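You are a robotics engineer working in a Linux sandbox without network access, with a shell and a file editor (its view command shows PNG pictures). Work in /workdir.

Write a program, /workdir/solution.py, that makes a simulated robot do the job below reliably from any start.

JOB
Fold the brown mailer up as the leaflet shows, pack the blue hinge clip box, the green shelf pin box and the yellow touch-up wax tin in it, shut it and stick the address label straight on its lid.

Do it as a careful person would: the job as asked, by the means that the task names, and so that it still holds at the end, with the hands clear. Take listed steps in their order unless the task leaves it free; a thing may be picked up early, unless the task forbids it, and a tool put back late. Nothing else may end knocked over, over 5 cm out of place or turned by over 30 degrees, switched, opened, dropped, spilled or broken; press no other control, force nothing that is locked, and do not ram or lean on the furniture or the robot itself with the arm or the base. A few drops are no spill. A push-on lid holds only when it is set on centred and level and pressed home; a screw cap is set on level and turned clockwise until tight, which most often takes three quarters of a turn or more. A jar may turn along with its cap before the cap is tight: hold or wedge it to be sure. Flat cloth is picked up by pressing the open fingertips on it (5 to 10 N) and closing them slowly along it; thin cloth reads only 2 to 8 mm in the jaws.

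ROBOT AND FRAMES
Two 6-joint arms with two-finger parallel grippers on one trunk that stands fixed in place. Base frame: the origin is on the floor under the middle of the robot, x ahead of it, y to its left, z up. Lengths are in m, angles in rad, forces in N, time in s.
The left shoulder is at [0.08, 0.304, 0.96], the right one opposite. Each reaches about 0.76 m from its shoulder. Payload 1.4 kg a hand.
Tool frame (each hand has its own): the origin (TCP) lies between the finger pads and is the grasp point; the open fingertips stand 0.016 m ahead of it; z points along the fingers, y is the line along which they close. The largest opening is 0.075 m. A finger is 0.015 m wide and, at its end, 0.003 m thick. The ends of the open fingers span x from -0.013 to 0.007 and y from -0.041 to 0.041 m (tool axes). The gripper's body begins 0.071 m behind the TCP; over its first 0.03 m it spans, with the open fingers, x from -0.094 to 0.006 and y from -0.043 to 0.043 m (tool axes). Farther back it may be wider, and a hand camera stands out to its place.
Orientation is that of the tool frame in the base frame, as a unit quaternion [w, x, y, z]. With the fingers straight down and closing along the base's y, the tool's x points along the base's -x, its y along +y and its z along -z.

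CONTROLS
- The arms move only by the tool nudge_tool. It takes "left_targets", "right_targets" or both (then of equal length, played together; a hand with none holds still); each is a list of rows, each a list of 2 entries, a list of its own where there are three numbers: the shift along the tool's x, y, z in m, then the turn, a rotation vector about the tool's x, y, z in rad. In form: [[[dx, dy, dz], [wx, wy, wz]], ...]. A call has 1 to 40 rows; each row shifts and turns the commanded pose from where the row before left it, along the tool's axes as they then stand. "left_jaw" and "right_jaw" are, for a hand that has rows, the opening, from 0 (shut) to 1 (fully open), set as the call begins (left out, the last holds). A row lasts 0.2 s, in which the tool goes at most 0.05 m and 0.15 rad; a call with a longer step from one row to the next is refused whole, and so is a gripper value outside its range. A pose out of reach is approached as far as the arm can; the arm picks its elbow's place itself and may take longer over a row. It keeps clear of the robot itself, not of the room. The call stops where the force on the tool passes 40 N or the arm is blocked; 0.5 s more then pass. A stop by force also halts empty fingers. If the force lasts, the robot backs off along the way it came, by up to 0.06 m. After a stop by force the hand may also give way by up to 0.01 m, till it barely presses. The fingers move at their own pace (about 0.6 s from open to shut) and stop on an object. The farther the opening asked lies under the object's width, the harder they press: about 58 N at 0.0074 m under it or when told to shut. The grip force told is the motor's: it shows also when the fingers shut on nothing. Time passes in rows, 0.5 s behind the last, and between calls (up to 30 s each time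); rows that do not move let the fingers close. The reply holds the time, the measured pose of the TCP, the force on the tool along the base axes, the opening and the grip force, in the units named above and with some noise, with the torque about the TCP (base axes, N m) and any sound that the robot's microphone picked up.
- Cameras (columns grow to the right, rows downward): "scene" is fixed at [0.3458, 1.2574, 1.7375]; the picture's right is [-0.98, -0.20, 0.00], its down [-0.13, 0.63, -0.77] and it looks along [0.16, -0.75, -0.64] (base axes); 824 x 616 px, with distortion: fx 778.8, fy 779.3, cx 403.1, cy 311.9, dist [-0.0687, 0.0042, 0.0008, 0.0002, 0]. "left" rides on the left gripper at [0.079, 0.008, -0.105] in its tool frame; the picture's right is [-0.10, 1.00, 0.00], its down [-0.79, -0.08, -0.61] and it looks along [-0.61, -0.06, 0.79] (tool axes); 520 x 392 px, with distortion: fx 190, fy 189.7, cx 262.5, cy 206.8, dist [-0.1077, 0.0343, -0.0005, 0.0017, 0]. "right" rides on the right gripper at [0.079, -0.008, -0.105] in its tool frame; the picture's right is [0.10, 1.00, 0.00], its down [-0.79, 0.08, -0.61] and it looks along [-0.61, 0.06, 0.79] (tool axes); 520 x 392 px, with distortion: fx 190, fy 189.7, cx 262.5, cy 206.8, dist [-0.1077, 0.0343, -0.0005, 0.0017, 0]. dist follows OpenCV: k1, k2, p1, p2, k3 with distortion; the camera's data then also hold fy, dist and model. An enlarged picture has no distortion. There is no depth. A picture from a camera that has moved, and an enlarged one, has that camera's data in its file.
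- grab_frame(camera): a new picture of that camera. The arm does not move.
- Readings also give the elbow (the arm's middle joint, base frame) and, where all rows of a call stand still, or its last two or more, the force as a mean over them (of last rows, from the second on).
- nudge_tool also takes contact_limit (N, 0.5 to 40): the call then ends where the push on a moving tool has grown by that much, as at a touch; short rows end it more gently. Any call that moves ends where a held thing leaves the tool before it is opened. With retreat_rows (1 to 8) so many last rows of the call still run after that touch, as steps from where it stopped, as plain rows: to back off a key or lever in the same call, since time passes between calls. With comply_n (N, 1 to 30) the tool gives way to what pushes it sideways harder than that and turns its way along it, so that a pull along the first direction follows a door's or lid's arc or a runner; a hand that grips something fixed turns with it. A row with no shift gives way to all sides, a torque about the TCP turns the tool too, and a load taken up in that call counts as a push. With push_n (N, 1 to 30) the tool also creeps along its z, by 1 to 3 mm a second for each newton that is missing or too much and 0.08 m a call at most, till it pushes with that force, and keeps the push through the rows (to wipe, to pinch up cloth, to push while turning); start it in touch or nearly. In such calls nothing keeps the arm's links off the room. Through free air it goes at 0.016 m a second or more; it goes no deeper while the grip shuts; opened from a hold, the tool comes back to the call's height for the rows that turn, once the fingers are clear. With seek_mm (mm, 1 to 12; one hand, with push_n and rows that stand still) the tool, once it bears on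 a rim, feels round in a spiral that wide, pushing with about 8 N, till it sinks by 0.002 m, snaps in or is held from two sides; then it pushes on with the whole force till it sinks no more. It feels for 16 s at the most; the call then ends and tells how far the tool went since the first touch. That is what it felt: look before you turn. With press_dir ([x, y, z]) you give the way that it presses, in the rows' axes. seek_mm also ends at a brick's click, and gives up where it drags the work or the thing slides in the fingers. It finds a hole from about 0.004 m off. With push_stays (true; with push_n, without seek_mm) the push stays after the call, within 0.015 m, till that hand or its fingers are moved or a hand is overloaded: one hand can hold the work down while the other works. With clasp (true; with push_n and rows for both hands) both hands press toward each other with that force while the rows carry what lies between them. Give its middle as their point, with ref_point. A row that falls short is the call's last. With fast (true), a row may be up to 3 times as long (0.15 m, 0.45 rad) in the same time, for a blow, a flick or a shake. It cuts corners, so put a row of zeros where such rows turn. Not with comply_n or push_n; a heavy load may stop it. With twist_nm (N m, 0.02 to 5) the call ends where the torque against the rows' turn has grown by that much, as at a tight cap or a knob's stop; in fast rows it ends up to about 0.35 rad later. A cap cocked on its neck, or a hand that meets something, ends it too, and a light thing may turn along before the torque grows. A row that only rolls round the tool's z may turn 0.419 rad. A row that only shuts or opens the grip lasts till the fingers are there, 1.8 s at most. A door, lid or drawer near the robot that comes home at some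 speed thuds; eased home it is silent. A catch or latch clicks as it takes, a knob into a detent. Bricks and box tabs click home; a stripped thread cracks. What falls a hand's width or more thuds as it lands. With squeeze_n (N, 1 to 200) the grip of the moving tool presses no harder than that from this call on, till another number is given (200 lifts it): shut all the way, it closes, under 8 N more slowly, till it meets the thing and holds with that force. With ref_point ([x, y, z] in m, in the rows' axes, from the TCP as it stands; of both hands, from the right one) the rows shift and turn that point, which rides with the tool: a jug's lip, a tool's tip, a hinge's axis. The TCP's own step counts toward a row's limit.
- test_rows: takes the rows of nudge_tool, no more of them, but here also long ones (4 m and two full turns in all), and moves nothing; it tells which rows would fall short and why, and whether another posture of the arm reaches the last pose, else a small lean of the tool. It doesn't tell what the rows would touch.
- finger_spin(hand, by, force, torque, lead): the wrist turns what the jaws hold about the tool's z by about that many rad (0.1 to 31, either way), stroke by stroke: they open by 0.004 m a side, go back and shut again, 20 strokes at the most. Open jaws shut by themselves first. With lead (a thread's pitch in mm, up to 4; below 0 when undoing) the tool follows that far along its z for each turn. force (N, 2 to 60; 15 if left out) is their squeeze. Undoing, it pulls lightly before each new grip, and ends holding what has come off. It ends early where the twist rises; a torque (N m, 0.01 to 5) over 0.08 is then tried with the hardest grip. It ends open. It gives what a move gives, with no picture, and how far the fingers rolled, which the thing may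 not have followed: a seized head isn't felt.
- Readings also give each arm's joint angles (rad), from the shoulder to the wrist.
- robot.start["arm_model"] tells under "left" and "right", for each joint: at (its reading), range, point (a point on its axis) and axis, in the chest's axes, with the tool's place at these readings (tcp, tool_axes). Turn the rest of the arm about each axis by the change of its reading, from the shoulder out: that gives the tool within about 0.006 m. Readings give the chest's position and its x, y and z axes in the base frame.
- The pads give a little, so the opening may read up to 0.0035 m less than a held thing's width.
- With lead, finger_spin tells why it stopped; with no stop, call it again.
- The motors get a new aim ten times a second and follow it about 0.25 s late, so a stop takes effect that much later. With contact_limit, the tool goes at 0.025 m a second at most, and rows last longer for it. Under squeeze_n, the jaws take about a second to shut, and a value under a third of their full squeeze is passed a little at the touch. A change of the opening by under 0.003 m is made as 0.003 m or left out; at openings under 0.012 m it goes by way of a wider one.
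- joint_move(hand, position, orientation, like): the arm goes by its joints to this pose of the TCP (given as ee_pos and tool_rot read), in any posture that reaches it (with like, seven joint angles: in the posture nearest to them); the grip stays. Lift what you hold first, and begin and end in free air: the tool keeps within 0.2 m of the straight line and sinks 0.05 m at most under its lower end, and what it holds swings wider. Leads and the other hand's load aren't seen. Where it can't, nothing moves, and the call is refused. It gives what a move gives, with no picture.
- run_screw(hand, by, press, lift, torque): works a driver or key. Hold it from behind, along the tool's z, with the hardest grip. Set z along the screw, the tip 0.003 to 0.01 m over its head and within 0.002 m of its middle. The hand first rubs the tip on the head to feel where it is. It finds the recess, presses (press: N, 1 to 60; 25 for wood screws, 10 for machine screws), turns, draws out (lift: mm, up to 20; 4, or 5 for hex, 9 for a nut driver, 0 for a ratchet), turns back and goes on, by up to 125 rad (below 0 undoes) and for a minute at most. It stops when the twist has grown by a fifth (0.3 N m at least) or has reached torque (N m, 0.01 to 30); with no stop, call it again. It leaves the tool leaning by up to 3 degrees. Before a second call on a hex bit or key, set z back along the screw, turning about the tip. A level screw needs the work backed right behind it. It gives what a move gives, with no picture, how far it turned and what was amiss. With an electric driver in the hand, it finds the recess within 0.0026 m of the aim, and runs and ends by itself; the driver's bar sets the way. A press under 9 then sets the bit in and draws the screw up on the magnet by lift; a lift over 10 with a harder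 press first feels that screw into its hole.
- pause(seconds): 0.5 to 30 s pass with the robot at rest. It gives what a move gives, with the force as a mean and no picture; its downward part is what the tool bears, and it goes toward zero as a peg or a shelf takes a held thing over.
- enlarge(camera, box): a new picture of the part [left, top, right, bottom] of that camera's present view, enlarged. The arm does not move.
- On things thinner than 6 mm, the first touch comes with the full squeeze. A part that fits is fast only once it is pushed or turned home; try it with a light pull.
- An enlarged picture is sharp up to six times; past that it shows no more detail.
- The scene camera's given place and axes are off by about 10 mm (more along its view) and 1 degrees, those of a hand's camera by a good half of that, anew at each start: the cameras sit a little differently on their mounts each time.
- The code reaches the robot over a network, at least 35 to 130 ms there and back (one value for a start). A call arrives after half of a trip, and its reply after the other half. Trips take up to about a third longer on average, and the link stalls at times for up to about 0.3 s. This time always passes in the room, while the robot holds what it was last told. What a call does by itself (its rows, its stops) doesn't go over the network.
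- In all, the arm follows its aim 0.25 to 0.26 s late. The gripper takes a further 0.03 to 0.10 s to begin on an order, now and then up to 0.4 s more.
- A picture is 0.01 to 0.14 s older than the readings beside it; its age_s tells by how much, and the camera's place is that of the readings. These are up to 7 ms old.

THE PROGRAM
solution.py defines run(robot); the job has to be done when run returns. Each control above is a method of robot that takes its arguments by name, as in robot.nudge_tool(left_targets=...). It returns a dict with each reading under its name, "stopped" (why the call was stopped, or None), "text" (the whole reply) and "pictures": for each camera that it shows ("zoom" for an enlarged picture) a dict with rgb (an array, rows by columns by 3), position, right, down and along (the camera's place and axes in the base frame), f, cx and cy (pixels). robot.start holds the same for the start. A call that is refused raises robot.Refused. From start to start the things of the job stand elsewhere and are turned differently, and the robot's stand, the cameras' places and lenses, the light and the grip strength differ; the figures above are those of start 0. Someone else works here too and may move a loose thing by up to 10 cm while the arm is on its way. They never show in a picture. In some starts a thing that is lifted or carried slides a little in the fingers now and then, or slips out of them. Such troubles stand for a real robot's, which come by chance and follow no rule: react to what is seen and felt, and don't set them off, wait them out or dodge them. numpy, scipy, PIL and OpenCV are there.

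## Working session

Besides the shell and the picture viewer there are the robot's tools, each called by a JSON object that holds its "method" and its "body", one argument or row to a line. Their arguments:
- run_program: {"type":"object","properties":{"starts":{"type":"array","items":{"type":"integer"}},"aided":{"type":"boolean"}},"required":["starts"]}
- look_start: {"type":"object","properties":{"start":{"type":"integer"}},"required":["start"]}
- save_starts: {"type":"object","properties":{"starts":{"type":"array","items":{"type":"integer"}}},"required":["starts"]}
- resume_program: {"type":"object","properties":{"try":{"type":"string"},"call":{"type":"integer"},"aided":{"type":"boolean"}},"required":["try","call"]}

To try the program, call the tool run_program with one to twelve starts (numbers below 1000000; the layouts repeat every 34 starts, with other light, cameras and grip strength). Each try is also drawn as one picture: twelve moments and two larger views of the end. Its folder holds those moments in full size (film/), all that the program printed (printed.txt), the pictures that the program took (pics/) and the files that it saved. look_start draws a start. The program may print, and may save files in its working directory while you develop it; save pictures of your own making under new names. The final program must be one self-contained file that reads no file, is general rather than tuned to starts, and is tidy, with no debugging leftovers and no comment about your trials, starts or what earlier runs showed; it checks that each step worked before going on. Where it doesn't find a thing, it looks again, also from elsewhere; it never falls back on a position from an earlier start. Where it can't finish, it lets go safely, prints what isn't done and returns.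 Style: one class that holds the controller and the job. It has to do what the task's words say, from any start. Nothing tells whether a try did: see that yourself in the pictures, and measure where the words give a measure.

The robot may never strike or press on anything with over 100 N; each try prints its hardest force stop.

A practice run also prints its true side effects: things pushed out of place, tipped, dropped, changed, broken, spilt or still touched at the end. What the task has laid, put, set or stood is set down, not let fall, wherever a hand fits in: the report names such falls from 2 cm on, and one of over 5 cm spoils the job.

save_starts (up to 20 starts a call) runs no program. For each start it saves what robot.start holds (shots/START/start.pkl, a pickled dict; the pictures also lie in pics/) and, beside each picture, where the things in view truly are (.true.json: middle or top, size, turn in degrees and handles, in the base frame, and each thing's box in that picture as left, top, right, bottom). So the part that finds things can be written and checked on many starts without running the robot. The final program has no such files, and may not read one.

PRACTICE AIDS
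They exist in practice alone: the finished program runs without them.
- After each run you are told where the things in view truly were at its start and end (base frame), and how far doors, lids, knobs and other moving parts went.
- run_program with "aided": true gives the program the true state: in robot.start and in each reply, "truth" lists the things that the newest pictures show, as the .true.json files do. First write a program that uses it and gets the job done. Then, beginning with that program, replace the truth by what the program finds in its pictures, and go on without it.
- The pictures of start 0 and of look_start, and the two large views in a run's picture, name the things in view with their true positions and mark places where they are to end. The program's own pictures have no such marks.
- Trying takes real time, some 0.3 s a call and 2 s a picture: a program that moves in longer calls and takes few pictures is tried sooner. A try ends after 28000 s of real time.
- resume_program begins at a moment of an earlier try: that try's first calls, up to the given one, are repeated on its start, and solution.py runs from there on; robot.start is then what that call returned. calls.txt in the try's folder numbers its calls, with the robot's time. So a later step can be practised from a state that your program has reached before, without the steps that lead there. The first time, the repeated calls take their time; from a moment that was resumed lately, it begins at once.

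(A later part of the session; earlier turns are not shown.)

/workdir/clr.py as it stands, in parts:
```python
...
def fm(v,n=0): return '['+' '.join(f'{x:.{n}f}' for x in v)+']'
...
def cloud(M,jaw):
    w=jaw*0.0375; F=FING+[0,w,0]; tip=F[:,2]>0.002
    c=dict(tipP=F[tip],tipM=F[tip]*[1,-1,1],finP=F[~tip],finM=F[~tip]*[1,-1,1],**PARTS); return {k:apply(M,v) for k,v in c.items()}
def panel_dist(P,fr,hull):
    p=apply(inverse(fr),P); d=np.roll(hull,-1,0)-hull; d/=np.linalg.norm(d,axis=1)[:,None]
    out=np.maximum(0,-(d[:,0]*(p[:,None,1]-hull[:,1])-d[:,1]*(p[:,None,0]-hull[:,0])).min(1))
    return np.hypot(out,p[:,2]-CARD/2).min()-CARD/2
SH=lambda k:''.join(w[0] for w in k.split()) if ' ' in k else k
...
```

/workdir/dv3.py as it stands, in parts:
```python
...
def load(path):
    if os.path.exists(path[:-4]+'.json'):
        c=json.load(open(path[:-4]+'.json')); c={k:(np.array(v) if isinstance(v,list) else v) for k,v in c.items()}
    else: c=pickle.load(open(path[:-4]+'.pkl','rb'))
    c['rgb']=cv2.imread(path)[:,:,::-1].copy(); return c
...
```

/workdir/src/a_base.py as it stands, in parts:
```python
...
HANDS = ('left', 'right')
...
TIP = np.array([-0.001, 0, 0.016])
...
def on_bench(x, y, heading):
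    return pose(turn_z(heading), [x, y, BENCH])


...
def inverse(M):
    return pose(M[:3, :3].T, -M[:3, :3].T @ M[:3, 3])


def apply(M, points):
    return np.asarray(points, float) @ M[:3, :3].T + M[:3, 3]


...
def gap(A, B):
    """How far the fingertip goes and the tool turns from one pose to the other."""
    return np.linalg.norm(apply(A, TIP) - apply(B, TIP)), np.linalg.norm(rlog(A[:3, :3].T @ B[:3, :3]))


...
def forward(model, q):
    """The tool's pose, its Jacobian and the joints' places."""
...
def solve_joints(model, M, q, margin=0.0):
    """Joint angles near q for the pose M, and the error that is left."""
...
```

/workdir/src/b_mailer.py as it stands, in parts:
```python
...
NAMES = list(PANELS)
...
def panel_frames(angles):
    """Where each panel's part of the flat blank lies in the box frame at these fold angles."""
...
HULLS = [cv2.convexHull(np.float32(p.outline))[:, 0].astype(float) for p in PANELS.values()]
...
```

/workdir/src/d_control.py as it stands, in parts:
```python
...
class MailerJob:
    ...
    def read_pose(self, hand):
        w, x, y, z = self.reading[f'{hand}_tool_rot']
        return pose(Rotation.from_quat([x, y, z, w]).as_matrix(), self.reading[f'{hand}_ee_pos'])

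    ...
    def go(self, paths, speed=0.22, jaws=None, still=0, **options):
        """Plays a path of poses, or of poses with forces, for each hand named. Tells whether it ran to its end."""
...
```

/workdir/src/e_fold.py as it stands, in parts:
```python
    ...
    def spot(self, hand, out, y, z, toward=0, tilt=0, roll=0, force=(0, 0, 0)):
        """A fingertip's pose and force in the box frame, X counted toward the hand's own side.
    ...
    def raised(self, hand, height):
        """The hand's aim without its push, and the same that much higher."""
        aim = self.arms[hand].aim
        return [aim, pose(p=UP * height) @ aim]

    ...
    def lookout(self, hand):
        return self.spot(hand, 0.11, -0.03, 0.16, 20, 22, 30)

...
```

```bash
cd /workdir && cat src/d_control.py src/e_fold.py src/z_dev.py
```

```text
class Unfinished(Exception):
    """A step could not be done."""


class MailerJob:
    """The two arms' controller and the job that it does."""

    def __init__(self, robot):
        self.robot, self.reading = robot, robot.start
        self.arms = {}
        for hand in HANDS:
            model = arm_model(robot.start['arm_model'][hand], np.array(robot.start['chest position']))
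            self.arms[hand] = SimpleNamespace(model=model, offset=np.zeros(6), mount=np.eye(4), jaw=1.0)
            self.adopt(hand)
        self.scene_error = np.eye(4)
        self.box, self.angles = None, {}
        self.sightings, self.survey = [], []

    # ------------------------------------------------------------ moving

    def call(self, control, **arguments):
        reply = getattr(self.robot, control)(**arguments)
        if 'left_ee_pos' in reply:
            self.reading = reply
        return reply

    def read_joints(self, hand):
        return np.array(self.reading[f'{hand}_joint angles'])[JOINTS]

    def read_pose(self, hand):
        w, x, y, z = self.reading[f'{hand}_tool_rot']
        return pose(Rotation.from_quat([x, y, z, w]).as_matrix(), self.reading[f'{hand}_ee_pos'])

    def correction(self, hand, q, offset):
        """What turns a pose reckoned from the motors into the true one."""
        model = self.arms[hand].model
        return forward(model, q + offset)[0] @ inverse(forward(model, q)[0])

    def torques(self, hand):
        """The joints' outside load, from how far they stand off their command."""
        arm, q = self.arms[hand], self.read_joints(hand)
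        return STIFFNESS * (solve_joints(arm.model, arm.sent, q)[0] - q - arm.lag)

    def true_pose(self, hand):
        offset = self.arms[hand].offset - FLEX * self.torques(hand)
        return self.correction(hand, self.read_joints(hand), offset) @ self.read_pose(hand)

    def felt(self, hand):
        """The force with which the fingertip pushes."""
        M, J, _ = forward(self.arms[hand].model, self.read_joints(hand))
        J = J[:3] + np.cross(J[3:].T, M[:3, :3] @ TIP).T
        trust = 1 / (STIFFNESS * FRICTION_LAG)
        return np.linalg.lstsq(J.T * trust[:, None], trust * self.torques(hand), rcond=None)[0]

    def adopt(self, hand):
        """Takes the hand's present pose as its aim, as the robot does after a stop."""
        arm = self.arms[hand]
        arm.sent, arm.lag, arm.force, arm.adrift = self.read_pose(hand), np.zeros(6), np.zeros(3), True
        arm.aim, arm.q = self.true_pose(hand), self.read_joints(hand) + arm.offset

    def command_for(self, hand, aim, force):
        """The pose to ask for so that the soft, sticky joints bring the fingertip to the aim and push with the force."""
        arm = self.arms[hand]
        q, _ = solve_joints(arm.model, aim, arm.q)
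        arm.lag = np.clip(arm.lag + 4 * (q - arm.q), -FRICTION_LAG, FRICTION_LAG)
        arm.q, arm.aim, arm.force = q, aim, force
        torque = forward(arm.model, q)[1].T @ np.r_[force, np.cross(aim[:3, :3] @ TIP, force)]
        asked = q - arm.offset + torque * (1 / STIFFNESS + FLEX) + arm.lag
        return forward(arm.model, np.clip(asked, arm.model.limits[:, 0] + 0.01, arm.model.limits[:, 1] - 0.01))[0]

    def go(self, paths, speed=0.22, jaws=None, still=0, **options):
        """Plays a path of poses, or of poses with forces, for each hand named. Tells whether it ran to its end."""
        jaws, steps = jaws or {}, {}
        for hand in {**paths, **jaws}:
            arm, path = self.arms[hand], paths.get(hand, [])
            steps[hand] = [(arm.aim, arm.force)] + [(w, np.zeros(3)) if isinstance(w, np.ndarray) else w for w in path]
        legs = max(2, *map(len, steps.values()))
        steps = {hand: s + s[-1:] * (legs - len(s)) for hand, s in steps.items()}
        commands = {hand: [self.arms[hand].sent] for hand in steps}
        for i in range(legs - 1):
            need = max(max(far / speed, turn / 0.68, np.linalg.norm(s[i + 1][1] - s[i][1]) / 20)
                       for s in steps.values() for far, turn in [gap(s[i][0], s[i + 1][0])])
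            count = max(1, int(np.ceil(need / 0.2 - 1e-6)))
            for u in np.arange(1, count + 1) / count:
                wanted = {hand: self.command_for(hand, between(s[i][0], s[i + 1][0], u),
                                                 (1 - u) * s[i][1] + u * s[i + 1][1]) for hand, s in steps.items()}
                parts = max(int(max((far + 0.016 * turn) / 0.049, turn / 0.148)) + 1
                            for hand in steps for far, turn in [gap(commands[hand][-1], wanted[hand])])
                for hand, c in commands.items():
                    c += [between(c[-1], wanted[hand], (k + 1) / parts) for k in range(parts)]
        return self.send({hand: c + c[-1:] * still for hand, c in commands.items()}, jaws, options)

    def send(self, commands, jaws, options):
        for first in range(0, len(next(iter(commands.values()))) - 1, 40):
            arguments = dict(options)
            for hand, c in commands.items():
                c = c[first:first + 41]
                shifts = [inverse(a) @ b for a, b in zip(c, c[1:])]
                arguments[f'{hand}_targets'] = [[d[:3, 3].tolist(), rlog(d[:3, :3]).tolist()] for d in shifts]
                self.arms[hand].sent = c[-1]
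                if hand in jaws and first == 0:
                    arguments[f'{hand}_jaw'] = self.arms[hand].jaw = float(np.clip(jaws[hand], 0, 1))
            reply = self.call('nudge_tool', **arguments)
            short = [hand for hand in HANDS if reply['stopped'] or f'{hand} hand out of reach' in reply['text']]
            if short:
                holding = {hand: [(arm.aim, arm.force)] for hand, arm in self.arms.items()
                           if hand in short and hand not in commands and arm.force.any()}
                for hand in HANDS:
                    if hand in short:
                        self.adopt(hand)
                    elif hand in commands and first + 41 < len(commands[hand]):
                        sent = self.arms[hand].sent
                        self.adopt(hand)
                        self.arms[hand].sent = sent
                if holding:
                    self.go(holding)
                return False
        return True

    def anchor(self, hand):
        """In free air: gives the robot an absolute aim again after a stop has left it in doubt."""
        arm = self.arms[hand]
        if arm.adrift:
            x, y, z, w = Rotation.from_matrix(arm.sent[:3, :3]).as_quat().tolist()
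            self.call('joint_move', hand=hand, position=arm.sent[:3, 3].tolist(), orientation=[w, x, y, z])
            arm.adrift = False

    def wait(self, seconds):
        self.call('pause', seconds=float(seconds))

    def within_reach(self, hand, aim):
        """The aim, leant away from the shoulder about its fingertip as far as the arm's length asks for."""
        model, tip = self.arms[hand].model, apply(aim, TIP)
        across = np.cross(unit((tip - model.points[0]) * [1, 1, 0]), UP)
        q = model.at
        for _ in range(12):
            q, error = solve_joints(model, aim, np.where(np.arange(6) == 2, np.maximum(q, 0.7), q))
            lack = 0.52 * (np.cos(q[2] / 2) - np.cos(STRAIGHTEST / 2)) + error
            if lack < 0.001:
                break
            aim = tip_at(tip, rexp(across * min(lack / 0.25, 0.15)) @ aim[:3, :3])
        return aim

    def settle(self, hands, most=10, rounds=3, close=0.002, along=(1, 1, 1)):
        """Takes up the load that keeps the fingertips off their aims. Tells how far off they still are."""
        for left in range(rounds, -1, -1):
            off = {hand: (apply(self.arms[hand].aim, TIP) - apply(self.true_pose(hand), TIP)) * along for hand in hands}
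            worst = max(map(np.linalg.norm, off.values()))
            if worst < close or not left:
                return worst
            paths = {}
            for hand in hands:
                arm = self.arms[hand]
                M, J, _ = forward(arm.model, arm.q)
                J = J[:3] + np.cross(J[3:].T, M[:3, :3] @ TIP).T
                more = np.linalg.solve(J * (1 / STIFFNESS + FLEX) @ J.T, off[hand]) * along
                paths[hand] = [(arm.aim, np.clip(arm.force + more, np.minimum(arm.force, -most), np.maximum(arm.force, most)))]
            self.go(paths, still=1)

    # ------------------------------------------------------------ seeing

    def view_of(self, camera, picture):
        view = make_view(picture)
        view.camera = camera
        if camera in HANDS:
            view.q, view.sag = self.read_joints(camera), FLEX * self.torques(camera) * self.arms[camera].force.any()
        return self.corrected(view)

    def corrected(self, view):
        if view.camera in HANDS:
            arm = self.arms[view.camera]
            view.pose = view.prior = self.correction(view.camera, view.q, arm.offset - view.sag) @ view.told @ arm.mount
        else:
            view.pose = view.prior = self.scene_error @ view.told
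        return view

    def look(self, camera):
        return self.view_of(camera, self.call('grab_frame', camera=camera)['pictures'][camera])

    def track(self, free=None, slack=(0.006, 0.05), cameras=HANDS):
        """Brings the box's pose and the free creases' angles up to date from new pictures."""
        fit = fit_mailer([self.look(c) for c in cameras], self.box, self.angles, free, slack)
        if fit.score > 0.42:
            self.box, self.angles = fit.box, fit.angles
        return fit

    def note_sighting(self, view, slack):
        """Measures where a hand's camera stands to the flat blank."""
        fit = fit_mailer([view], self.box, {}, box_slack=(1e-5, 1e-5), camera_slack=slack)
        if fit.score < 0.5:
            fit = locate_blank(view)
            view.prior = self.box @ inverse(fit.box) @ fit.poses[0]
            if gap(view.prior, view.told)[1] > 0.3:
                return
        else:
            view.prior = fit.poses[0]
        fit = fit_mailer([view], self.box, {}, box_slack=(1e-5, 1e-5), camera_slack=(0.05, 0.2), widths=(3, 2, 1.5, 1.5))
        if fit.score > 0.48 and fit.count > 60:
            lever = apply(view.pose, [0, 0, 0.15]) - view.pose[:3, 3]
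            swing = np.block([[np.eye(3), np.cross(np.eye(3), lever).T * -1], [np.zeros((3, 3)), np.eye(3)]])
            doubt = fit.covariance[3:, 3:] + swing @ np.diag(np.repeat([0.0007, 0.002], 3) ** 2) @ swing.T
            self.sightings.append(SimpleNamespace(hand=view.camera, q=view.q, told=view.told, box=self.box, pose=view.pose,
                                                  weight=np.linalg.inv(np.linalg.cholesky(doubt))))

    def solve_calibration(self):
        """Finds the joints' offsets, the cameras' mounting errors and the blank's pose that explain the sightings."""
        spread = np.r_[np.tile([0.01, 0.015, 0.02, 0.04, 0.04, 0.04, 0.006, 0.006, 0.008, 0.012, 0.012, 0.012], 2),
                       0.1, 0.1, 0.5]

        def unpack(x):
            hands = {hand: (p[:6], pose(rexp(p[9:]), p[6:9])) for hand, p in zip(HANDS, x[:24].reshape(2, 12))}
            return hands, pose(rexp(UP * x[26]) @ self.box[:3, :3], self.box[:3, 3] + [*x[24:26], 0])

        def misfits(x):
            hands, box = unpack(x)
            out = []
            for s in self.sightings:
                offset, mount = hands[s.hand]
                camera = s.box @ inverse(box) @ self.correction(s.hand, s.q, offset) @ s.told @ mount
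                out.append(s.weight @ np.r_[camera[:3, 3] - s.pose[:3, 3], rlog(camera[:3, :3] @ s.pose[:3, :3].T)])
            return np.array(out)

        x = np.zeros(27)
        while self.sightings:
            x = least_squares(lambda x: np.r_[misfits(x).ravel(), x / spread], x, x_scale=spread, loss='soft_l1',
                              f_scale=2, max_nfev=15, ftol=1e-4).x
            errors = np.linalg.norm(misfits(x), axis=1)
            if errors.max() < 7:
                break
            del self.sightings[errors.argmax()]
        hands, self.box = unpack(x)
        for hand, arm in self.arms.items():
            arm.q = arm.q - arm.offset + hands[hand][0]
            arm.offset, arm.mount = hands[hand]
            arm.aim = forward(arm.model, arm.q)[0]
        self.misfit = errors

    def find_blank(self, views):
        fits = [locate_blank(view) for view in views]
        support = [sum((g.score - 0.3) * g.count for g in fits if np.less(gap(f.box, g.box), (0.07, 0.2)).all())
                   + 0.1 * f.score * f.count for f in fits]
        best = fits[int(np.argmax(support))]
        return best.box if best.score > 0.48 and best.count > 100 else None

    def survey_pose(self, hand, middle, toward, tilt, roll, x, out, height):
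        s = -SIDE[hand]
        R = axes(lean(-s * toward, tilt), turn_z(s * roll) @ [-1, 0, 0])
        return tip_at([x, middle + s * out, BENCH + height], R)

    def calibrate(self):
        self.box = self.find_blank([self.view_of(c, p) for c, p in self.robot.start['pictures'].items()])
        x, middle = 0.41, np.clip(self.box[1, 3], -0.05, 0.1)
        for hand in HANDS:
            self.anchor(hand)
        stations = ((0, 10, 0, 0.03, 0.22, 0.22), (0, 0, -70, -0.03, 0.18, 0.15), (90, 35, -60, 0, 0.1, 0.12),
                    (90, 42, 0, 0.02, 0.08, 0.12), (0, 5, 25, 0.0, 0.12, 0.13), (20, 35, 0, 0.1, 0.11, 0.2),
                    (0, 10, -25, 0.03, 0.3, 0.2))
        for i, (toward, tilt, roll, dx, out, height) in enumerate(stations):
            self.go({hand: [self.survey_pose(hand, middle, toward, tilt, roll, x + dx, out, height)] for hand in HANDS},
                    still=2)
            for hand in HANDS:
                view = self.look(hand)
                self.survey.append(view)
                self.note_sighting(view, (0.015, 0.06) if i < 2 else (0.008, 0.03))
            self.solve_calibration()

    # ------------------------------------------------------------ sliding the mailer

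    def upright(self, hand, p, force=(0, 0, 0)):
        return self.within_reach(hand, tip_at(p, axes(-UP, [-1, 0, 0]))), np.array(force, float)

    def drag(self, points, goal, press=9):
        """Presses a fingertip of each hand on the given point of the card and moves both till the box is at the goal."""
        def at(hand, box, z, force=(0, 0, 0)):
            return self.upright(hand, apply(box, [*points[hand], z]), force)
        self.go({h: [at(h, self.box, 0.1), at(h, self.box, 0.015)] for h in HANDS}, jaws={h: 0 for h in HANDS})
        turn, shift = wrap(heading_of(goal) - heading_of(self.box)), goal[:3, 3] - self.box[:3, 3]
        stages = [pose(turn_z(turn * u) @ self.box[:3, :3], self.box[:3, 3] + shift * u) for u in np.linspace(0, 1, 6)]
        paths = {}
        for h in HANDS:
            pulls = [0.52 * press * unit(apply(b, [*points[h], 0]) - apply(a, [*points[h], 0]) + 1e-9)
                     for a, b in zip(stages, stages[1:])]
            paths[h] = [at(h, self.box, CARD, -UP * press), at(h, self.box, CARD, pulls[0] - UP * press)]
            paths[h] += [at(h, box, CARD, pull - UP * press) for box, pull in zip(stages[1:], pulls)]
        self.go(paths, speed=0.07, still=1)
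        self.settle(HANDS, 7, 2, 0.006, (1, 1, 0))
        self.box = goal
        for h in HANDS: self.log('dragged', h)
        self.go({h: [at(h, goal, CARD), at(h, goal, 0.02), at(h, goal, 0.13)] for h in HANDS}, still=1)

    # ------------------------------------------------------------ folding

    def spot(self, hand, out, y, z, toward=0, tilt=0, roll=0, force=(0, 0, 0)):
        """A fingertip's pose and force in the box frame, X counted toward the hand's own side.

        The fingers lean by tilt, inward at toward 0 and to the back at 90. Roll swings the camera outward.
        """
        flip = np.array([SIDE[hand], 1, 1])
        camera = turn_z(roll) @ [0, -1, 0] if np.isscalar(roll) else np.array(roll)
        R = axes(lean(180 - toward, tilt) * flip, camera * flip)
        return self.within_reach(hand, self.box @ tip_at(flip * [out, y, z], R)), self.box[:3, :3] @ (flip * force)

    def tip(self, hand):
        return apply(inverse(self.box) @ self.true_pose(hand), TIP) * [SIDE[hand], 1, 1]

    def pressing(self, hand, out, y, toward, tilt, roll=0, force=22):
        """The last of the way down to the card and the press that holds it on the bench."""
        z = CARD + 0.004 * cos_sin(tilt)[1]
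        return [self.spot(hand, out, y, z + 0.012, toward, tilt, roll), self.spot(hand, out, y, z, toward, tilt, roll),
                self.spot(hand, out, y, z, toward, tilt, roll, (0, 0, -force))]

    def raised(self, hand, height):
        """The hand's aim without its push, and the same that much higher."""
        aim = self.arms[hand].aim
        return [aim, pose(p=UP * height) @ aim]

    def lift_rim(self, hand, crease, rim, y, angle=55, push=4, follow=0, dwell=0):
        """Presses the fingertip against the rim of a flap that lies flat, and carries the flap up by friction."""
        self.go({hand: [self.spot(hand, rim + 0.009, y, 0, force=(0, 0, -2.5))]}, speed=0.05)
        z = min(self.tip(hand)[2], 0.001)
        self.go({hand: [self.spot(hand, rim + 0.002, y, z, force=f) for f in ((-3, 0, -2.5), (-push - 1, 0, -2))]},
                speed=0.03)
        self.log('rim', hand)
        radius = self.tip(hand)[0] - crease

        def arc(a, r=radius, n=1):
            c, s = cos_sin(a)
            return self.spot(hand, crease + r * c, y, z + r * s, 180, min(a / 2, follow), force=(-n * push, 0, n * c))
        self.go({hand: [arc(a) for a in range(5, angle + 1, 5)]}, speed=0.06, still=dwell)
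        self.log('lifted', hand)
        return [arc(angle, radius + 0.015, 0)]

    def ear_grip(self, hand, wall, angle, ear, slant):
        """The pose in which the jaws pinch the wall's ear at these fold angles, slanting toward the wall's crease."""
        flip, way = np.array([SIDE[hand], 1, 1]), -1 if wall == 'front wall' else 1
        (c, s), (ce, se), (cs, ss) = cos_sin(angle), cos_sin(ear), cos_sin(slant)
        radial = np.array([0, way * c, s])
        outward = np.array([ce, -way * s * se, c * se])
        R = axes(-(cs * outward + ss * radial) * flip, way * (ss * outward - cs * radial) * flip)
        p = np.array([EAR_X, way * WALL_Y, CARD / 2]) + 0.031 * radial + 0.035 * outward
        return self.box @ tip_at(p * flip, R, np.array([-0.002, 0, 0.006]))

    def lookout(self, hand):
        return self.spot(hand, 0.11, -0.03, 0.16, 20, 22, 30)

    def follow(self, hand, poses, **options):
        """Goes through the poses, taking the path up again where loose card has slipped in the jaws."""
        for p in poses:
            if not self.go({hand: p}, **options):
                self.go({hand: p[-1:]}, **options)

    def fork_wall(self, wall, holder, stages):
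        """Lifts the wall's left ear, takes it loosely between the jaws and turns the wall up by it."""
        hand, other, ear = 'left', 'right', f'left {wall.split()[0]} ear'
        y = 0.08 if wall == 'back wall' else -0.08
        self.go({hand: [self.spot(hand, 0.156, y, 0.08)], other: [self.spot(other, 0.03, y, 0.08, 0, 22, 60)]},
                jaws={hand: 0, other: 0})
        self.go({hand: [self.spot(hand, 0.156, y, 0.012)], other: self.pressing(other, 0.03, y, 0, 22, 60)}, speed=0.1)
        away = self.lift_rim(hand, EAR_X, 0.147, y)
        grip = self.ear_grip(hand, wall, *stages[0])

        def beside(M, out, up):
            return pose(p=self.box[:3, :3] @ [-out, 0, up]) @ M
        self.go({hand: away + [beside(grip, 0.06, 0.03)],
                 other: self.raised(other, 0.03) + [self.spot(other, *holder[:2], 0.03, *holder[2:])]})
        self.go({hand: [beside(grip, 0.048, 0)], other: self.pressing(other, *holder)}, jaws={hand: 0.3}, speed=0.1)
        self.go({hand: [grip]}, speed=0.06)
        self.log('holder', other)
        self.go({}, jaws={hand: 0}, still=6, squeeze_n=20)
        for a, b in zip(stages, stages[1:]):
            self.follow(hand, [[self.ear_grip(hand, wall, *u) for u in np.linspace(a, b, 5)[1:]]])
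            self.log(f'pinch {b}', hand)
        self.wait(9)
        self.log('dwelt', hand); self.shot()
        self.follow(hand, [[self.ear_grip(hand, wall, *u) for u in np.linspace(stages[-1], (58, 3, stages[-1][2]), 4)[1:]]])
        self.go({}, jaws={hand: 0.35}, still=2, squeeze_n=200)
        self.log('let go', hand)
        self.go({hand: [self.arms[hand].aim @ pose(p=[0, 0, -0.045]), self.spot(hand, 0.17, 0, 0.14, 10, 25, 10), self.lookout(hand)]}, still=1)
        self.anchor(hand)
        self.angles.update({wall: 52, ear: 3})
        self.track({wall: 6, ear: 8}, cameras=[hand])

    def push_wall(self, wall, angle=148):
        """Pushes the half-raised wall over far beyond upright and keeps it there till the crease has taken its set."""
        hand, front, start = 'left', wall == 'front wall', self.angles[wall]
        way = -1 if front else 1

        def at(a, off=0.0, out=None, push=0.0):
            c, s = cos_sin(a)
            u = np.clip((a - 70) / 70, 0, 1)
            radial, inner = np.array([0, way * c, s]), np.array([0, -way * s, c])
            p = [0, way * WALL_Y, CARD / 2] + 0.045 * radial - (off + (0.004 if front else 0.007)) * inner
            attitude = (30, 40, -80) if front else (-8, 63 - 23 * u, 0)
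            return self.spot(hand, out or (0.065 if front else 0.082 - 0.012 * u), *p[1:], *attitude, force=push * inner)
        first = at(start, 0.012, None if front else 0.17)
        self.go({hand: [pose(p=UP * 0.07 + self.box[:3, :3] @ [0, way * 0.02, 0]) @ first[0],
                        pose(p=self.box[:3, :3] @ [0, way * 0.02, 0]) @ first[0]]}, jaws={hand: 0})
        self.go({hand: [first, at(start, 0.012)]}, speed=0.07)
        self.log('behind', hand)
        for a0, a1 in ((start, 90), (90, 120), (120, angle)):
            self.go({hand: [at(a, push=min(0.075 * (a - start), 5.5)) for a in np.linspace(a0, a1, 4)[1:]]}, speed=0.06)
            self.log(f'push {a1}', hand)
        self.settle([hand], 8)
        self.log('settled', hand); self.shot()
        self.wait(8)
        self.settle([hand], 8)
        self.log('dwelt', hand)
        self.go({hand: [at(a, push=p) for a, p in ((angle - 20, 2.5), (100, 0.5))] + [at(88, 0.015)]}, speed=0.08)
        self.go({hand: ([] if front else [at(88, 0.015, 0.17)]) + [pose(p=UP * 0.08) @ at(88, 0.015, 0.17 - 0.1 * front)[0],
                                                                 self.lookout(hand)]}, still=1)
        self.angles.update({wall: 87, f'left {wall.split()[0]} ear': 8})
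        self.track({wall: 10, f'left {wall.split()[0]} ear': 20, 'lid': 15}, cameras=[hand])


import pickle,base64,zlib,time
np.set_printoptions(precision=4,suppress=True,linewidth=200)
def fm(v,n=0): return '['+' '.join(f'{x:.{n}f}' for x in v)+']'
SHORT=lambda k:''.join(w[0] for w in k.split()) if ' ' in k else k
REC=[]
class Dev(MailerJob):
    def __init__(s,robot,ck=None):
        s.n=0; s.truth={}; s.warned=None
        if ck is None: super().__init__(robot)
        else:
            s.__dict__.update(pickle.loads(zlib.decompress(base64.b64decode(ck)))); s.robot=robot
        s.take(robot.start)
    def take(s,r):
        for t in r.get('truth',[]): s.truth[t['name'].replace('brown mailer ','')]=dict(t,n=s.n)
    def call(s,control,**a):
        try: r=super().call(control,**a)
        except s.robot.Refused as e:
            print('   REFUSED',s.n,control,str(e)[:200]); raise
        s.n+=1; s.take(r)
        REC.append(dict(n=s.n,control=control,**{h:dict(q=s.read_joints(h),qd=s.arms[h].q-s.arms[h].offset,lag=s.arms[h].lag.copy(),sent=s.arms[h].sent,F=s.arms[h].force,read=s.read_pose(h),f=s.reading[h+'_force']) for h in HANDS}))
        if control in('nudge_tool','joint_move','pause'):
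            ex=[l for l in r['text'].split('\n') if l and not l.startswith(('t:','left_','right_','stops so far','chest','left joints','right joints'))]
            if ex: print('   !!',s.n,' | '.join(ex)[:260])
        for c,p in (r.get('pictures') or {}).items():
            cam=a.get('camera',c); cv2.imwrite(f'p{s.n:03d}_{cam}.png',p['rgb'][:,:,::-1])
            v=s.view_of(cam,p)
            pickle.dump(dict({k:x for k,x in p.items() if k!='rgb'},cam=cam,prior=v.prior,q=getattr(v,'q',None),truth=s.truth,n=s.n,box=s.box,angles=s.angles),open(f'p{s.n:03d}_{cam}.pkl','wb'))
        return r
    def command_for(s,hand,aim,force):
        M=super().command_for(hand,aim,force); arm=s.arms[hand]; e=gap(forward(arm.model,arm.q)[0],aim)
        if (e[0]>0.002 or e[1]>0.02) and s.warned!=(s.n,hand): s.warned=(s.n,hand); print('   IK',s.n+1,hand,fm(e,3),fm(arm.q,2))
        return M
    def track(s,*a,**k):
        f=super().track(*a,**k); free=(a[0] if a else k.get('free')) or {}
        print(f"{s.n:3d} track {f.score:.2f} n{f.count:.0f}",' '.join(f'{SHORT(n)}:{f.angles.get(n,0):.0f}' for n in free),'|',s.state()); return f
    def checkpoint(s,name):
        d={k:v for k,v in s.__dict__.items() if k not in('robot','survey','sightings','views')}; d['survey']=[]; d['sightings']=[]
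        d['reading']={k:v for k,v in s.reading.items() if k not in('pictures','truth')}
        pickle.dump(d,open(f'ck_{name}.pkl','wb')); print(f'== {name} call {s.n} t={s.reading["t"]:.0f}')
    def tbox(s):
        m=s.truth['brown mailer']; return on_bench(*m['centre'][:2],m['yaw'])
    def now(s,n): return s.truth[n]['now']
    def state(s):
        if 'brown mailer' not in s.truth: return ''
        m=s.truth['brown mailer']; D=inverse(s.box)@s.tbox()
        return ' '.join(f"{SHORT(k)}={t['now']:.0f}" for k,t in sorted(s.truth.items()) if 'now' in t and t['n']==s.n and abs(t['now'])>1.5)+f" dbox{fm([*D[:2,3]*1e3,heading_of(D)])}"+(f" tilt{m['tilt']}" if m['tilt'] else '')
    def log(s,tag,h=None):
        o=''
        if h:
            arm=s.arms[h]; M=s.true_pose(h); tip=apply(inverse(s.box)@M,TIP); c=apply(inverse(s.box)@arm.aim,TIP)
            F=s.felt(h)
            o=f"{h[0]} tip{fm(tip*1e3)} err{fm((tip-c)*1e3)} F{fm(s.box[:3,:3].T@F)}"
        print(f"{s.n:3d} {tag} {o}",s.state())
    def shot(s,p=(0,0,0.04),half=0.16):
        c=s.scene_pic; d=apply(s.box,p)-c['position']; z=d@c['along']; u=c['cx']+c['f']*(d@c['right'])/z; v=c['cy']+c['f']*(d@c['down'])/z; k=half*c['f']/z
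        u=np.clip(u,k*1.33,823-k*1.33); v=np.clip(v,k,615-k)
        return s.call('enlarge',camera='scene',box=[int(b) for b in (u-k*1.33,v-k,u+k*1.33,v+k)])
def make(robot):
    d=Dev(robot,CK)
    if CK is None: d.scene_pic={k:v for k,v in robot.start['pictures']['scene'].items() if k!='rgb'}
    return d
```

```bash
cd /workdir && cat clr.py && cat t7.py && cat dv3.py && cat mont.py && ls runs | tail -12 && ls runs/036_start32 runs/036_start32/* | head -60 && cat runs/036_start32/printed.txt
```

```text
# offline clearance / reach checker
import glob,pickle,types
for _f in sorted(glob.glob('/workdir/src/[a-x]_*.py')): pass
exec(''.join(open(f).read() for f in sorted(glob.glob('/workdir/src/[a-x]_*.py'))))
np.set_printoptions(precision=3,suppress=True,linewidth=200)
from scipy.spatial import cKDTree
def fm(v,n=0): return '['+' '.join(f'{x:.{n}f}' for x in v)+']'
def job(x=0.40,y=0.0,h=-90):
    st=pickle.load(open('/workdir/shots/32/start.pkl','rb'))
    j=MailerJob(types.SimpleNamespace(start=st)); j.box=on_bench(x,y,h); return j
def _box(x0,x1,y0,y1,z0,z1,s=0.004):
    g=np.stack(np.meshgrid(*[np.linspace(a,b,max(2,int((b-a)/s)+1)) for a,b in((x0,x1),(y0,y1),(z0,z1))],indexing='ij'),-1)
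    m=np.ones(g.shape[:3],bool); m[1:-1,1:-1,1:-1]=False; return g[m]
def _finger():
    P=[]
    for z in np.arange(0.016,-0.06,-0.002):
        x0=np.interp(-z,[-0.014,0.028,0.04,0.045],[-0.007,-0.05,-0.07,-0.092]); t=np.interp(-z,[-0.016,0.01,0.02,0.04],[0.0025,0.007,0.013,0.025])
        for x in np.linspace(x0,0.006,max(4,int((0.006-x0)/0.003))):
            for y in np.linspace(0,t,2+int(t/0.004)): P.append((x,y,z))
    return np.array(P)
FING=_finger(); a=np.linspace(0,6.28,36)
PARTS=dict(palm=_box(-0.094,0.007,-0.045,0.045,-0.1,-0.06),motor=np.array([(-0.044+0.03*np.cos(t),0.03*np.sin(t),z) for t in a for z in np.arange(-0.22,-0.1,0.005)]),
           cam=np.r_[_box(0.074,0.1,-0.02,0.02,-0.131,-0.1),_box(0.0,0.08,-0.012,0.012,-0.135,-0.12)])
def cloud(M,jaw):
    w=jaw*0.0375; F=FING+[0,w,0]; tip=F[:,2]>0.002
    c=dict(tipP=F[tip],tipM=F[tip]*[1,-1,1],finP=F[~tip],finM=F[~tip]*[1,-1,1],**PARTS); return {k:apply(M,v) for k,v in c.items()}
def panel_dist(P,fr,hull):
    p=apply(inverse(fr),P); d=np.roll(hull,-1,0)-hull; d/=np.linalg.norm(d,axis=1)[:,None]
    out=np.maximum(0,-(d[:,0]*(p[:,None,1]-hull[:,1])-d[:,1]*(p[:,None,0]-hull[:,0])).min(1))
    return np.hypot(out,p[:,2]-CARD/2).min()-CARD/2
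SH=lambda k:''.join(w[0] for w in k.split()) if ' ' in k else k
def clear(j,hand,M,jaw,ang,thr=0.004,other=None,q0=None):
    F=np.zeros(3)
    if isinstance(M,tuple): M,F=M
    c=cloud(inverse(j.box)@M,jaw); fr=panel_frames(ang); o=[]
    for k,P in c.items():
        if P[:,2].min()<thr+0.003: o.append(f'{k}-bench:{P[:,2].min()*1e3:.0f}')
        for n,h in zip(NAMES,HULLS):
            d=panel_dist(P,fr[n],h)
            if d<thr and abs(fr[n][2,2])<0.9999: o.append(f'{k}-{SH(n)}:{d*1e3:.0f}')
    if other is not None:
        A=np.vstack(list(c.values())); B=np.vstack(list(cloud(inverse(j.box)@(other[0][0] if isinstance(other[0],tuple) else other[0]),other[1]).values())); o.append(f'other:{cKDTree(A).query(B)[0].min()*1e3:.0f}')
    arm=j.arms[hand]; q,e=solve_joints(arm.model,M,arm.q); 
    if e>1e-3:
        q2,e2=solve_joints(arm.model,M,arm.model.at)
        if e2<e: q,e=q2,e2; o.append('JUMP')
    arm.q=q; lim=arm.model.limits; mg=np.minimum(q-lim[:,0],lim[:,1]-q); W=forward(arm.model,q)[2]
    qc=q+forward(arm.model,q)[1].T@np.r_[F,np.cross(M[:3,:3]@TIP,F)]*(1/STIFFNESS+FLEX); Mc,_,Wc=forward(arm.model,qc); mg=np.minimum(mg,np.minimum(qc-lim[:,0],lim[:,1]-qc))
    bd={k:np.hypot(max(p[0]-0.12,0),max(p[2]-0.836,0))-r for k,p,r in(('w3',Wc[3],0.098),('w4',Wc[4],0.104),('cam',apply(Mc,[0.087,0,-0.118]),0.06),('palm',apply(Mc,[-0.09,0,-0.08]),0.1))}; kb=min(bd,key=bd.get)
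    if bd[kb]<0.03: o.append(f'BODY-{kb}:{bd[kb]*1e3:.0f}')
    return f"q{fm(np.degrees(q))} m{np.degrees(mg.min()):.0f}@{mg.argmin()} {'IKERR%.0f'%(e*1e3) if e>1e-3 else ''} w{fm(W[4]*1e3)} tilt{np.degrees(np.arccos(-M[2,2])):.0f} "+' '.join(o)
if __name__=='__main__':
    j=job(); m=j.arms['left'].model; print(np.degrees(m.limits)); print(forward(m,m.at)[2]); print(m.axes); print(m.tool)
exec(open('/workdir/clr.py').read().split("if __name__")[0])
def grip(j,hand,wall,th,e,beta,d,r,motor=1):
    flip=np.array([SIDE[hand],1,1]); way=-1 if wall=='front wall' else 1
    c,s=cos_sin(th); radial=np.array([0,way*c,s]); inner=np.array([0,-way*s,c]); ce,se=cos_sin(e); ear=np.array([ce,0,0])+se*inner
    cb,sb=cos_sin(beta); z=-cb*ear-sb*radial; x=-(cb*radial-sb*ear)*motor
    tip=np.array([EAR_X,way*WALL_Y,CARD/2])+r*radial+d*ear
    return j.box@tip_at(tip*flip,axes(z*flip,x*flip))
for X0,Y0,ph in ((0.40,-0.05,0),(0.40,0.05,0),(0.40,0.13,0),(0.40,0.13,10),(0.37,0.13,0)):
    j=job(X0,Y0,-90+ph); print(X0,Y0,ph); m=j.arms['left'].model
    for th in (90,120,150):
        o=[]
        for e,b in ((2,35),(2,45),(-5,35),(-5,45),(-5,55),(-15,45)):
            M=grip(j,'left','back wall',th,e,b,0.03,0.032); q,err=solve_joints(m,M,np.radians([0,40,120,0,35,-90]))
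            c=cloud(inverse(j.box)@M,0.04); low=min(c[k][:,2].min() for k in('palm','cam','finP','finM'))
            o.append(f'({e},{b}) {np.degrees(q[3]):.0f} {np.degrees(q[5]):.0f}{"!" if err>1e-3 else ""} z{low*1e3:.0f}')
        print('  ',th,' | '.join(o))
import json,glob,pickle,sys,time,os
for _f in ('a_base','b_mailer','c_vision'): exec(open(f'/workdir/src/{_f}.py').read())
np.set_printoptions(precision=4,suppress=True,linewidth=200)
def load(path):
    if os.path.exists(path[:-4]+'.json'):
        c=json.load(open(path[:-4]+'.json')); c={k:(np.array(v) if isinstance(v,list) else v) for k,v in c.items()}
    else: c=pickle.load(open(path[:-4]+'.pkl','rb'))
    c['rgb']=cv2.imread(path)[:,:,::-1].copy(); return c
def truth(s):
    th={}
    for f in glob.glob(f'/workdir/shots/{s%34}/pics/*.true.json'):
        for t in json.load(open(f))['things']: th[t['name']]=t
    return th
def sheet(ims,cols,f='/workdir/v/a.png'):
    h=max(i.shape[0] for i in ims); w=max(i.shape[1] for i in ims)
    ims=[cv2.copyMakeBorder(i,0,h-i.shape[0],0,w-i.shape[1],0) for i in ims]
    ims=list(ims)+[ims[0]*0]*(-len(ims)%cols); cv2.imwrite(f,np.vstack([np.hstack(ims[i:i+cols]) for i in range(0,len(ims),cols)]))
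def draw(v,B,ang,scale=1.0,text=''):
    im=cv2.resize(v.rgb[:,:,::-1],None,fx=scale,fy=scale,interpolation=cv2.INTER_CUBIC if scale>=1 else cv2.INTER_AREA); L=panel_frames(ang)
    if B is not None:
      k,A,Bq,kind,_=visible_rims(v,np.array([B@L[n] for n in NAMES]))
      for a,b,c in zip(project(v,A),project(v,Bq),kind):
        a,b=a+(b-a)*0.25,b-(b-a)*0.25
        cv2.line(im,tuple(np.int32(((a+.5)*scale-.5)*16)),tuple(np.int32(((b+.5)*scale-.5)*16)),[(255,0,0),(0,160,0),(0,0,255),(255,0,255),(0,255,255)][c],1,cv2.LINE_AA,4)
    cv2.putText(im,text,(2,14),0,0.5,(0,0,255),1)
    return im
import sys,cv2,numpy as np
def mont(files,out,cols=3,w=520,labels=True):
    ims=[]
    for f in files:
        im=cv2.imread(f) if isinstance(f,str) else f
        h=int(im.shape[0]*w/im.shape[1]); im=cv2.resize(im,(w,h),interpolation=cv2.INTER_AREA if w<im.shape[1] else cv2.INTER_CUBIC)
        if labels and isinstance(f,str):
            p=f.split('/'); t=(p[-3] if len(p)>2 else '')+'/'+p[-1][:-4]
            cv2.putText(im,t,(3,14),0,0.45,(0,0,0),3); cv2.putText(im,t,(3,14),0,0.45,(0,255,255),1)
        ims.append(im)
    H=max(i.shape[0] for i in ims); rows=(len(ims)+cols-1)//cols
    o=np.zeros((rows*H,cols*w,3),np.uint8)
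    for k,i in enumerate(ims): o[k//cols*H:k//cols*H+i.shape[0],k%cols*w:(k%cols+1)*w]=i
    cv2.imwrite(out,o)
if __name__=='__main__':
    mont(sys.argv[4:],sys.argv[1],int(sys.argv[2]),int(sys.argv[3]))
027_start32
028_start32
029_start32
030_start32
031_start32
032_start11
032_start30
032_start32
033_start32
034_start32
035_start32
036_start32
runs/036_start32/calls.txt
runs/036_start32/ck_back.pkl
runs/036_start32/ck_bfork.pkl
runs/036_start32/film.png
runs/036_start32/p048_scene.pkl
runs/036_start32/p048_scene.png
runs/036_start32/p052_left.pkl
runs/036_start32/p052_left.png
runs/036_start32/p061_scene.pkl
runs/036_start32/p061_scene.png
runs/036_start32/p068_left.pkl
runs/036_start32/p068_left.png
runs/036_start32/p070_left.pkl
runs/036_start32/p070_left.png
runs/036_start32/p071_right.pkl
runs/036_start32/p071_right.png
runs/036_start32/printed.txt
runs/036_start32/solution.py

runs/036_start32:
calls.txt
ck_back.pkl
ck_bfork.pkl
film
film.png
p048_scene.pkl
p048_scene.png
p052_left.pkl
p052_left.png
p061_scene.pkl
p061_scene.png
p068_left.pkl
p068_left.png
p070_left.pkl
p070_left.png
p071_right.pkl
p071_right.png
pics
printed.txt
solution.py

runs/036_start32/film:
00_47s.png
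01_52s.png
02_58s.png
03_65s.png
04_72s.png
05_86s.png
06_93s.png
07_98s.png
08_104s.png
09_114s.png
10_122s.png
11_127s.png

runs/036_start32/pics:
043_right.json
043_right.png
063_zoom.json
063_zoom.png
 37 rim l tip[-146 79 -0] err[3 -1 1] F[4 0 -3]  dbox[-3 1 1]
 38 lifted l tip[-96 80 44] err[28 0 4] F[0 0 1] lbe=16 dbox[-3 1 1]
 41 holder r tip[-8 -33 7] err[2 -3 1] F[-0 1 -23] lbe=22 dbox[-3 2 1]
 43 pinch (45, 36, 10) l tip[-114 66 30] err[1 1 -2] F[-0 -0 -0] bw=40 lbe=37 dbox[-3 2 1]
 44 pinch (72, 18, 28) l tip[-121 54 25] err[-1 -2 -3] F[1 0 -1] bw=70 lbe=19 dbox[-3 2 1]
 45 pinch (92, 0, 32) l tip[-124 54 22] err[-2 -1 -4] F[0 -0 0] bw=91 dbox[-3 2 1]
 46 pinch (98, -12, 32) l tip[-124 58 23] err[-2 0 -4] F[0 -1 0] bw=98 lbe=-11 llw=-3 dbox[-3 2 1]
 47 dwelt l tip[-123 58 23] err[-2 1 -4] F[0 -0 0] bw=98 lbe=-11 llw=-3 dbox[-3 2 1]
 50 let go l tip[-123 70 28] err[-1 3 5] F[0 1 1] bw=55 lbe=2 dbox[-2 3 -0]
   IK 51 left [0.005 0.024] [0.02 1.32 0.73 1.54 0.56 -1.46]
 52 track 0.58 n308 bw:51 lbe:2 | bw=52 lbe=2 dbox[-4 -0 1]
== bfork call 52 t=93
   IK 53 left [0.010 0.073] [-0.05 1.50 0.26 1.54 0.45 -0.41]
 54 behind l tip[-82 100 25] err[0 1 1] F[0 -0 -0] bw=52 lbe=2 dbox[-4 -0 1]
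 55 push 90 l tip[-80 65 46] err[-2 2 -0] F[0 -4 0] bw=90 lbe=3 dbox[-4 -0 1]
 56 push 120 l tip[-76 31 38] err[-2 -9 -6] F[0 -4 -2] bw=134 dbox[-4 -0 1]
 57 push 148 l tip[-72 31 34] err[-2 10 2] F[1 -4 -6] bw=137 lbe=-5 dbox[-4 -0 1]
 60 settled l tip[-68 27 34] err[2 6 3] F[1 -7 -6] bw=142 lbe=-17 dbox[-4 -0 1]
 65 dwelt l tip[-68 22 34] err[2 1 3] F[-1 -8 -7] bw=144 lbe=-21 lid=-5 dbox[-4 -0 1]
 68 track 0.66 n309 bw:84 lbe:-3 lid:-0 | bw=84 lbe=-2 dbox[-4 -1 0]
 71 track 0.25 n718 bw:105 lid:-33 | bw=72 dbox[107 -30 -20] tilt72
== back call 71 t=127
```

View /workdir/runs/036_start32/film.png

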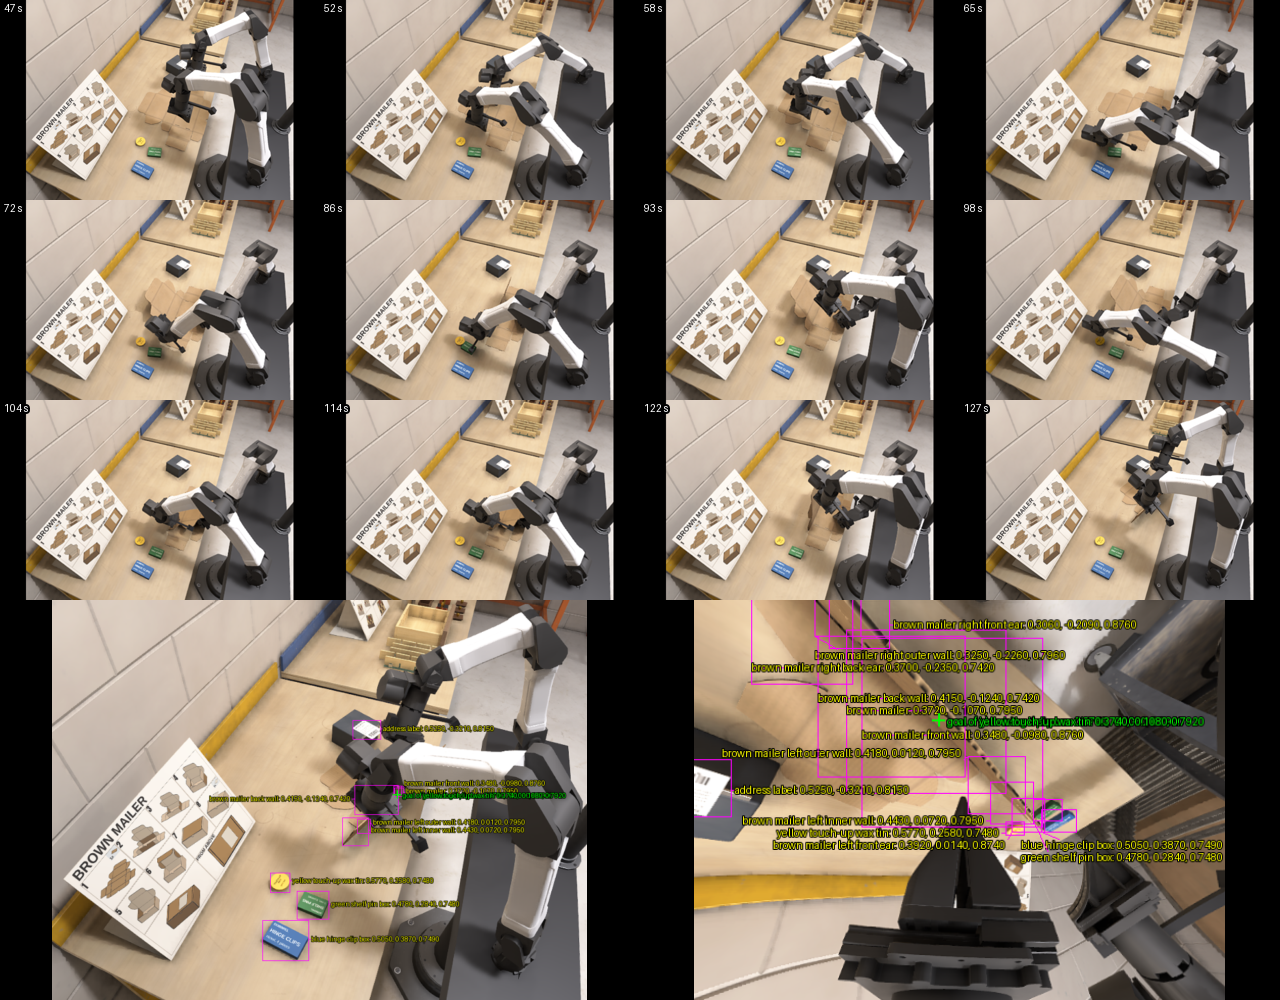

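View /workdir/start0/pics/000_scene.png

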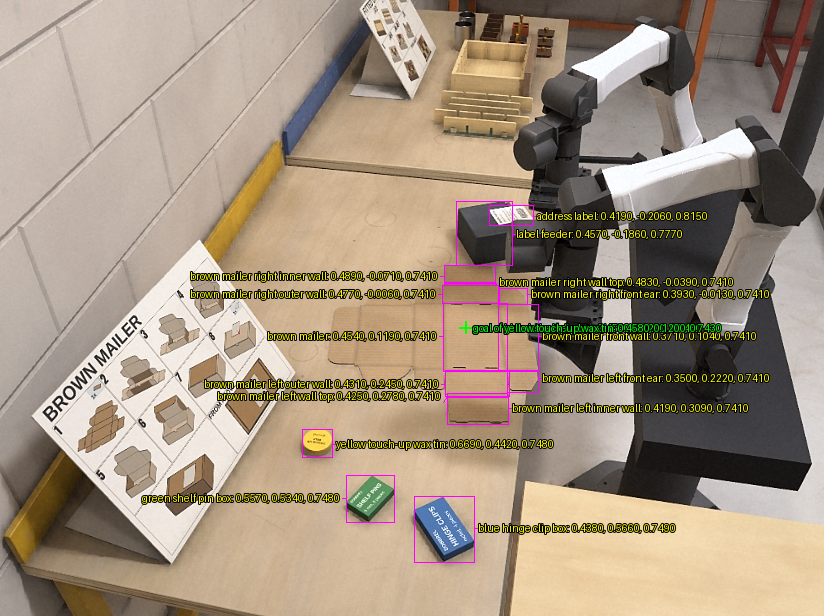

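```bash
cd /workdir
cat > dry.py <<'E'
exec(open('/workdir/clr.py').read().split("if __name__")[0])
class Dry(MailerJob):
    def __init__(s,x=0.40,y=0.0,h=-90,angles=None,thr=0.004,quiet=False):
        st=pickle.load(open('/workdir/shots/32/start.pkl','rb')); s.rec={h:[] for h in HANDS}; s.ready=False
        super().__init__(types.SimpleNamespace(start=st)); s.box=on_bench(x,y,h); s.angles=dict(angles or {}); s.thr=thr; s.n=0; s.ready=True; s.quiet=quiet; s.angle_fn=None; s.extra=[]
    def true_pose(s,h): return s.arms[h].aim if s.ready else s.read_pose(h)
    def felt(s,h): return s.arms[h].force
    def call(s,*a,**k): return None
    def anchor(s,h): pass
    def log(s,*a): pass
    def shot(s,*a,**k): pass
    def track(s,*a,**k): return types.SimpleNamespace(score=0.6)
    def settle(s,*a,**k): return 0
    def put(s,h,M,jaw=None):
        M=M[0] if isinstance(M,tuple) else M; a=s.arms[h]; a.q=solve_joints(a.model,M,a.model.at)[0]; a.aim=a.sent=M; a.force=np.zeros(3)
        if jaw is not None: a.jaw=jaw
    def command_for(s,hand,aim,force):
        M=super().command_for(hand,aim,force); s.rec[hand].append((aim,force,s.arms[hand].q.copy(),M)); return M
    def send(s,commands,jaws,options):
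        s.n+=1
        for h in jaws: s.arms[h].jaw=jaws[h]
        for h,c in commands.items(): s.arms[h].sent=c[-1]
        n=max(len(r) for r in s.rec.values()); W={}; 
        def note(k,v): W[k]=min(W.get(k,9),v)
        for i in range(n):
            ang=dict(s.angles); M={h:(s.rec[h][i][0] if s.rec[h] else s.arms[h].aim) for h in HANDS}
            if s.angle_fn: ang.update(s.angle_fn({h:apply(inverse(s.box)@M[h],TIP) for h in HANDS}))
            fr=panel_frames(ang); C={h:cloud(inverse(s.box)@M[h],s.arms[h].jaw) for h in HANDS}
            for h in HANDS:
                for k,P in C[h].items():
                    k=k[:3]
                    if s.rec[h] and k!='tip': note(f'{h[0]}{k}-bench',P[:,2].min()-0.003)
                    if P[:,2].min()>0.26: continue
                    for nme,hull in zip(NAMES,HULLS):
                        if abs(fr[nme][2,2])<0.9999 or fr[nme][2,3]>0.002: note(f'{h[0]}{k}-{SH(nme)}',panel_dist(P,fr[nme],hull))
                if s.rec[h]:
                    aim,F,q,Mc=s.rec[h][i]; m=s.arms[h].model; e=gap(forward(m,q)[0],aim)
                    if e[0]>0.002 or e[1]>0.02: note(f'{h[0]}IK',-max(e[0],e[1]*0.1))
                    qc,_=solve_joints(m,Mc,q); Wc=forward(m,qc)[2]; mg=np.minimum(qc-m.limits[:,0],m.limits[:,1]-qc)
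                    if mg.min()<0.06: note(f'{h[0]}lim{mg.argmin()}',mg.min()*0.057)
                    for k,p,r in(('w3',Wc[3],0.098),('w4',Wc[4],0.104),('cam',apply(Mc,[0.087,0,-0.118]),0.06),('palm',apply(Mc,[-0.09,0,-0.08]),0.1)):
                        note(f'{h[0]}BODY{k}',np.hypot(max(p[0]-0.12,0),max(p[2]-0.836,0))-r-0.01)
            A,B=(np.vstack(list(C[h].values()))[::2] for h in HANDS); note('HANDS',cKDTree(A).query(B)[0].min()-0.016)
        o=' '.join(f'{k}:{v*1e3:.0f}' for k,v in W.items() if v<s.thr)
        if o or not s.quiet: print(f'{s.n:2d} rows{len(next(iter(commands.values())))-1} '+' '.join(f"{h[0]}{fm(apply(inverse(s.box)@s.arms[h].aim,TIP)*1e3)}" for h in commands),o)
        s.rec={h:[] for h in HANDS}; return True
E
cat > t1.py <<'E'
exec(open('/workdir/dry.py').read())
D=Dry(angles={'back wall':84})
D.put('left',D.lookout('left'),0); D.put('right',D.spot('right',-0.01,-0.03,0.006,80,46,80),0)
D.go({'right':D.raised('right',0.03)+[D.lookout('right')]})
E
python3 t1.py
```

```text
 1 rows12 r[110 -30 160] 
```

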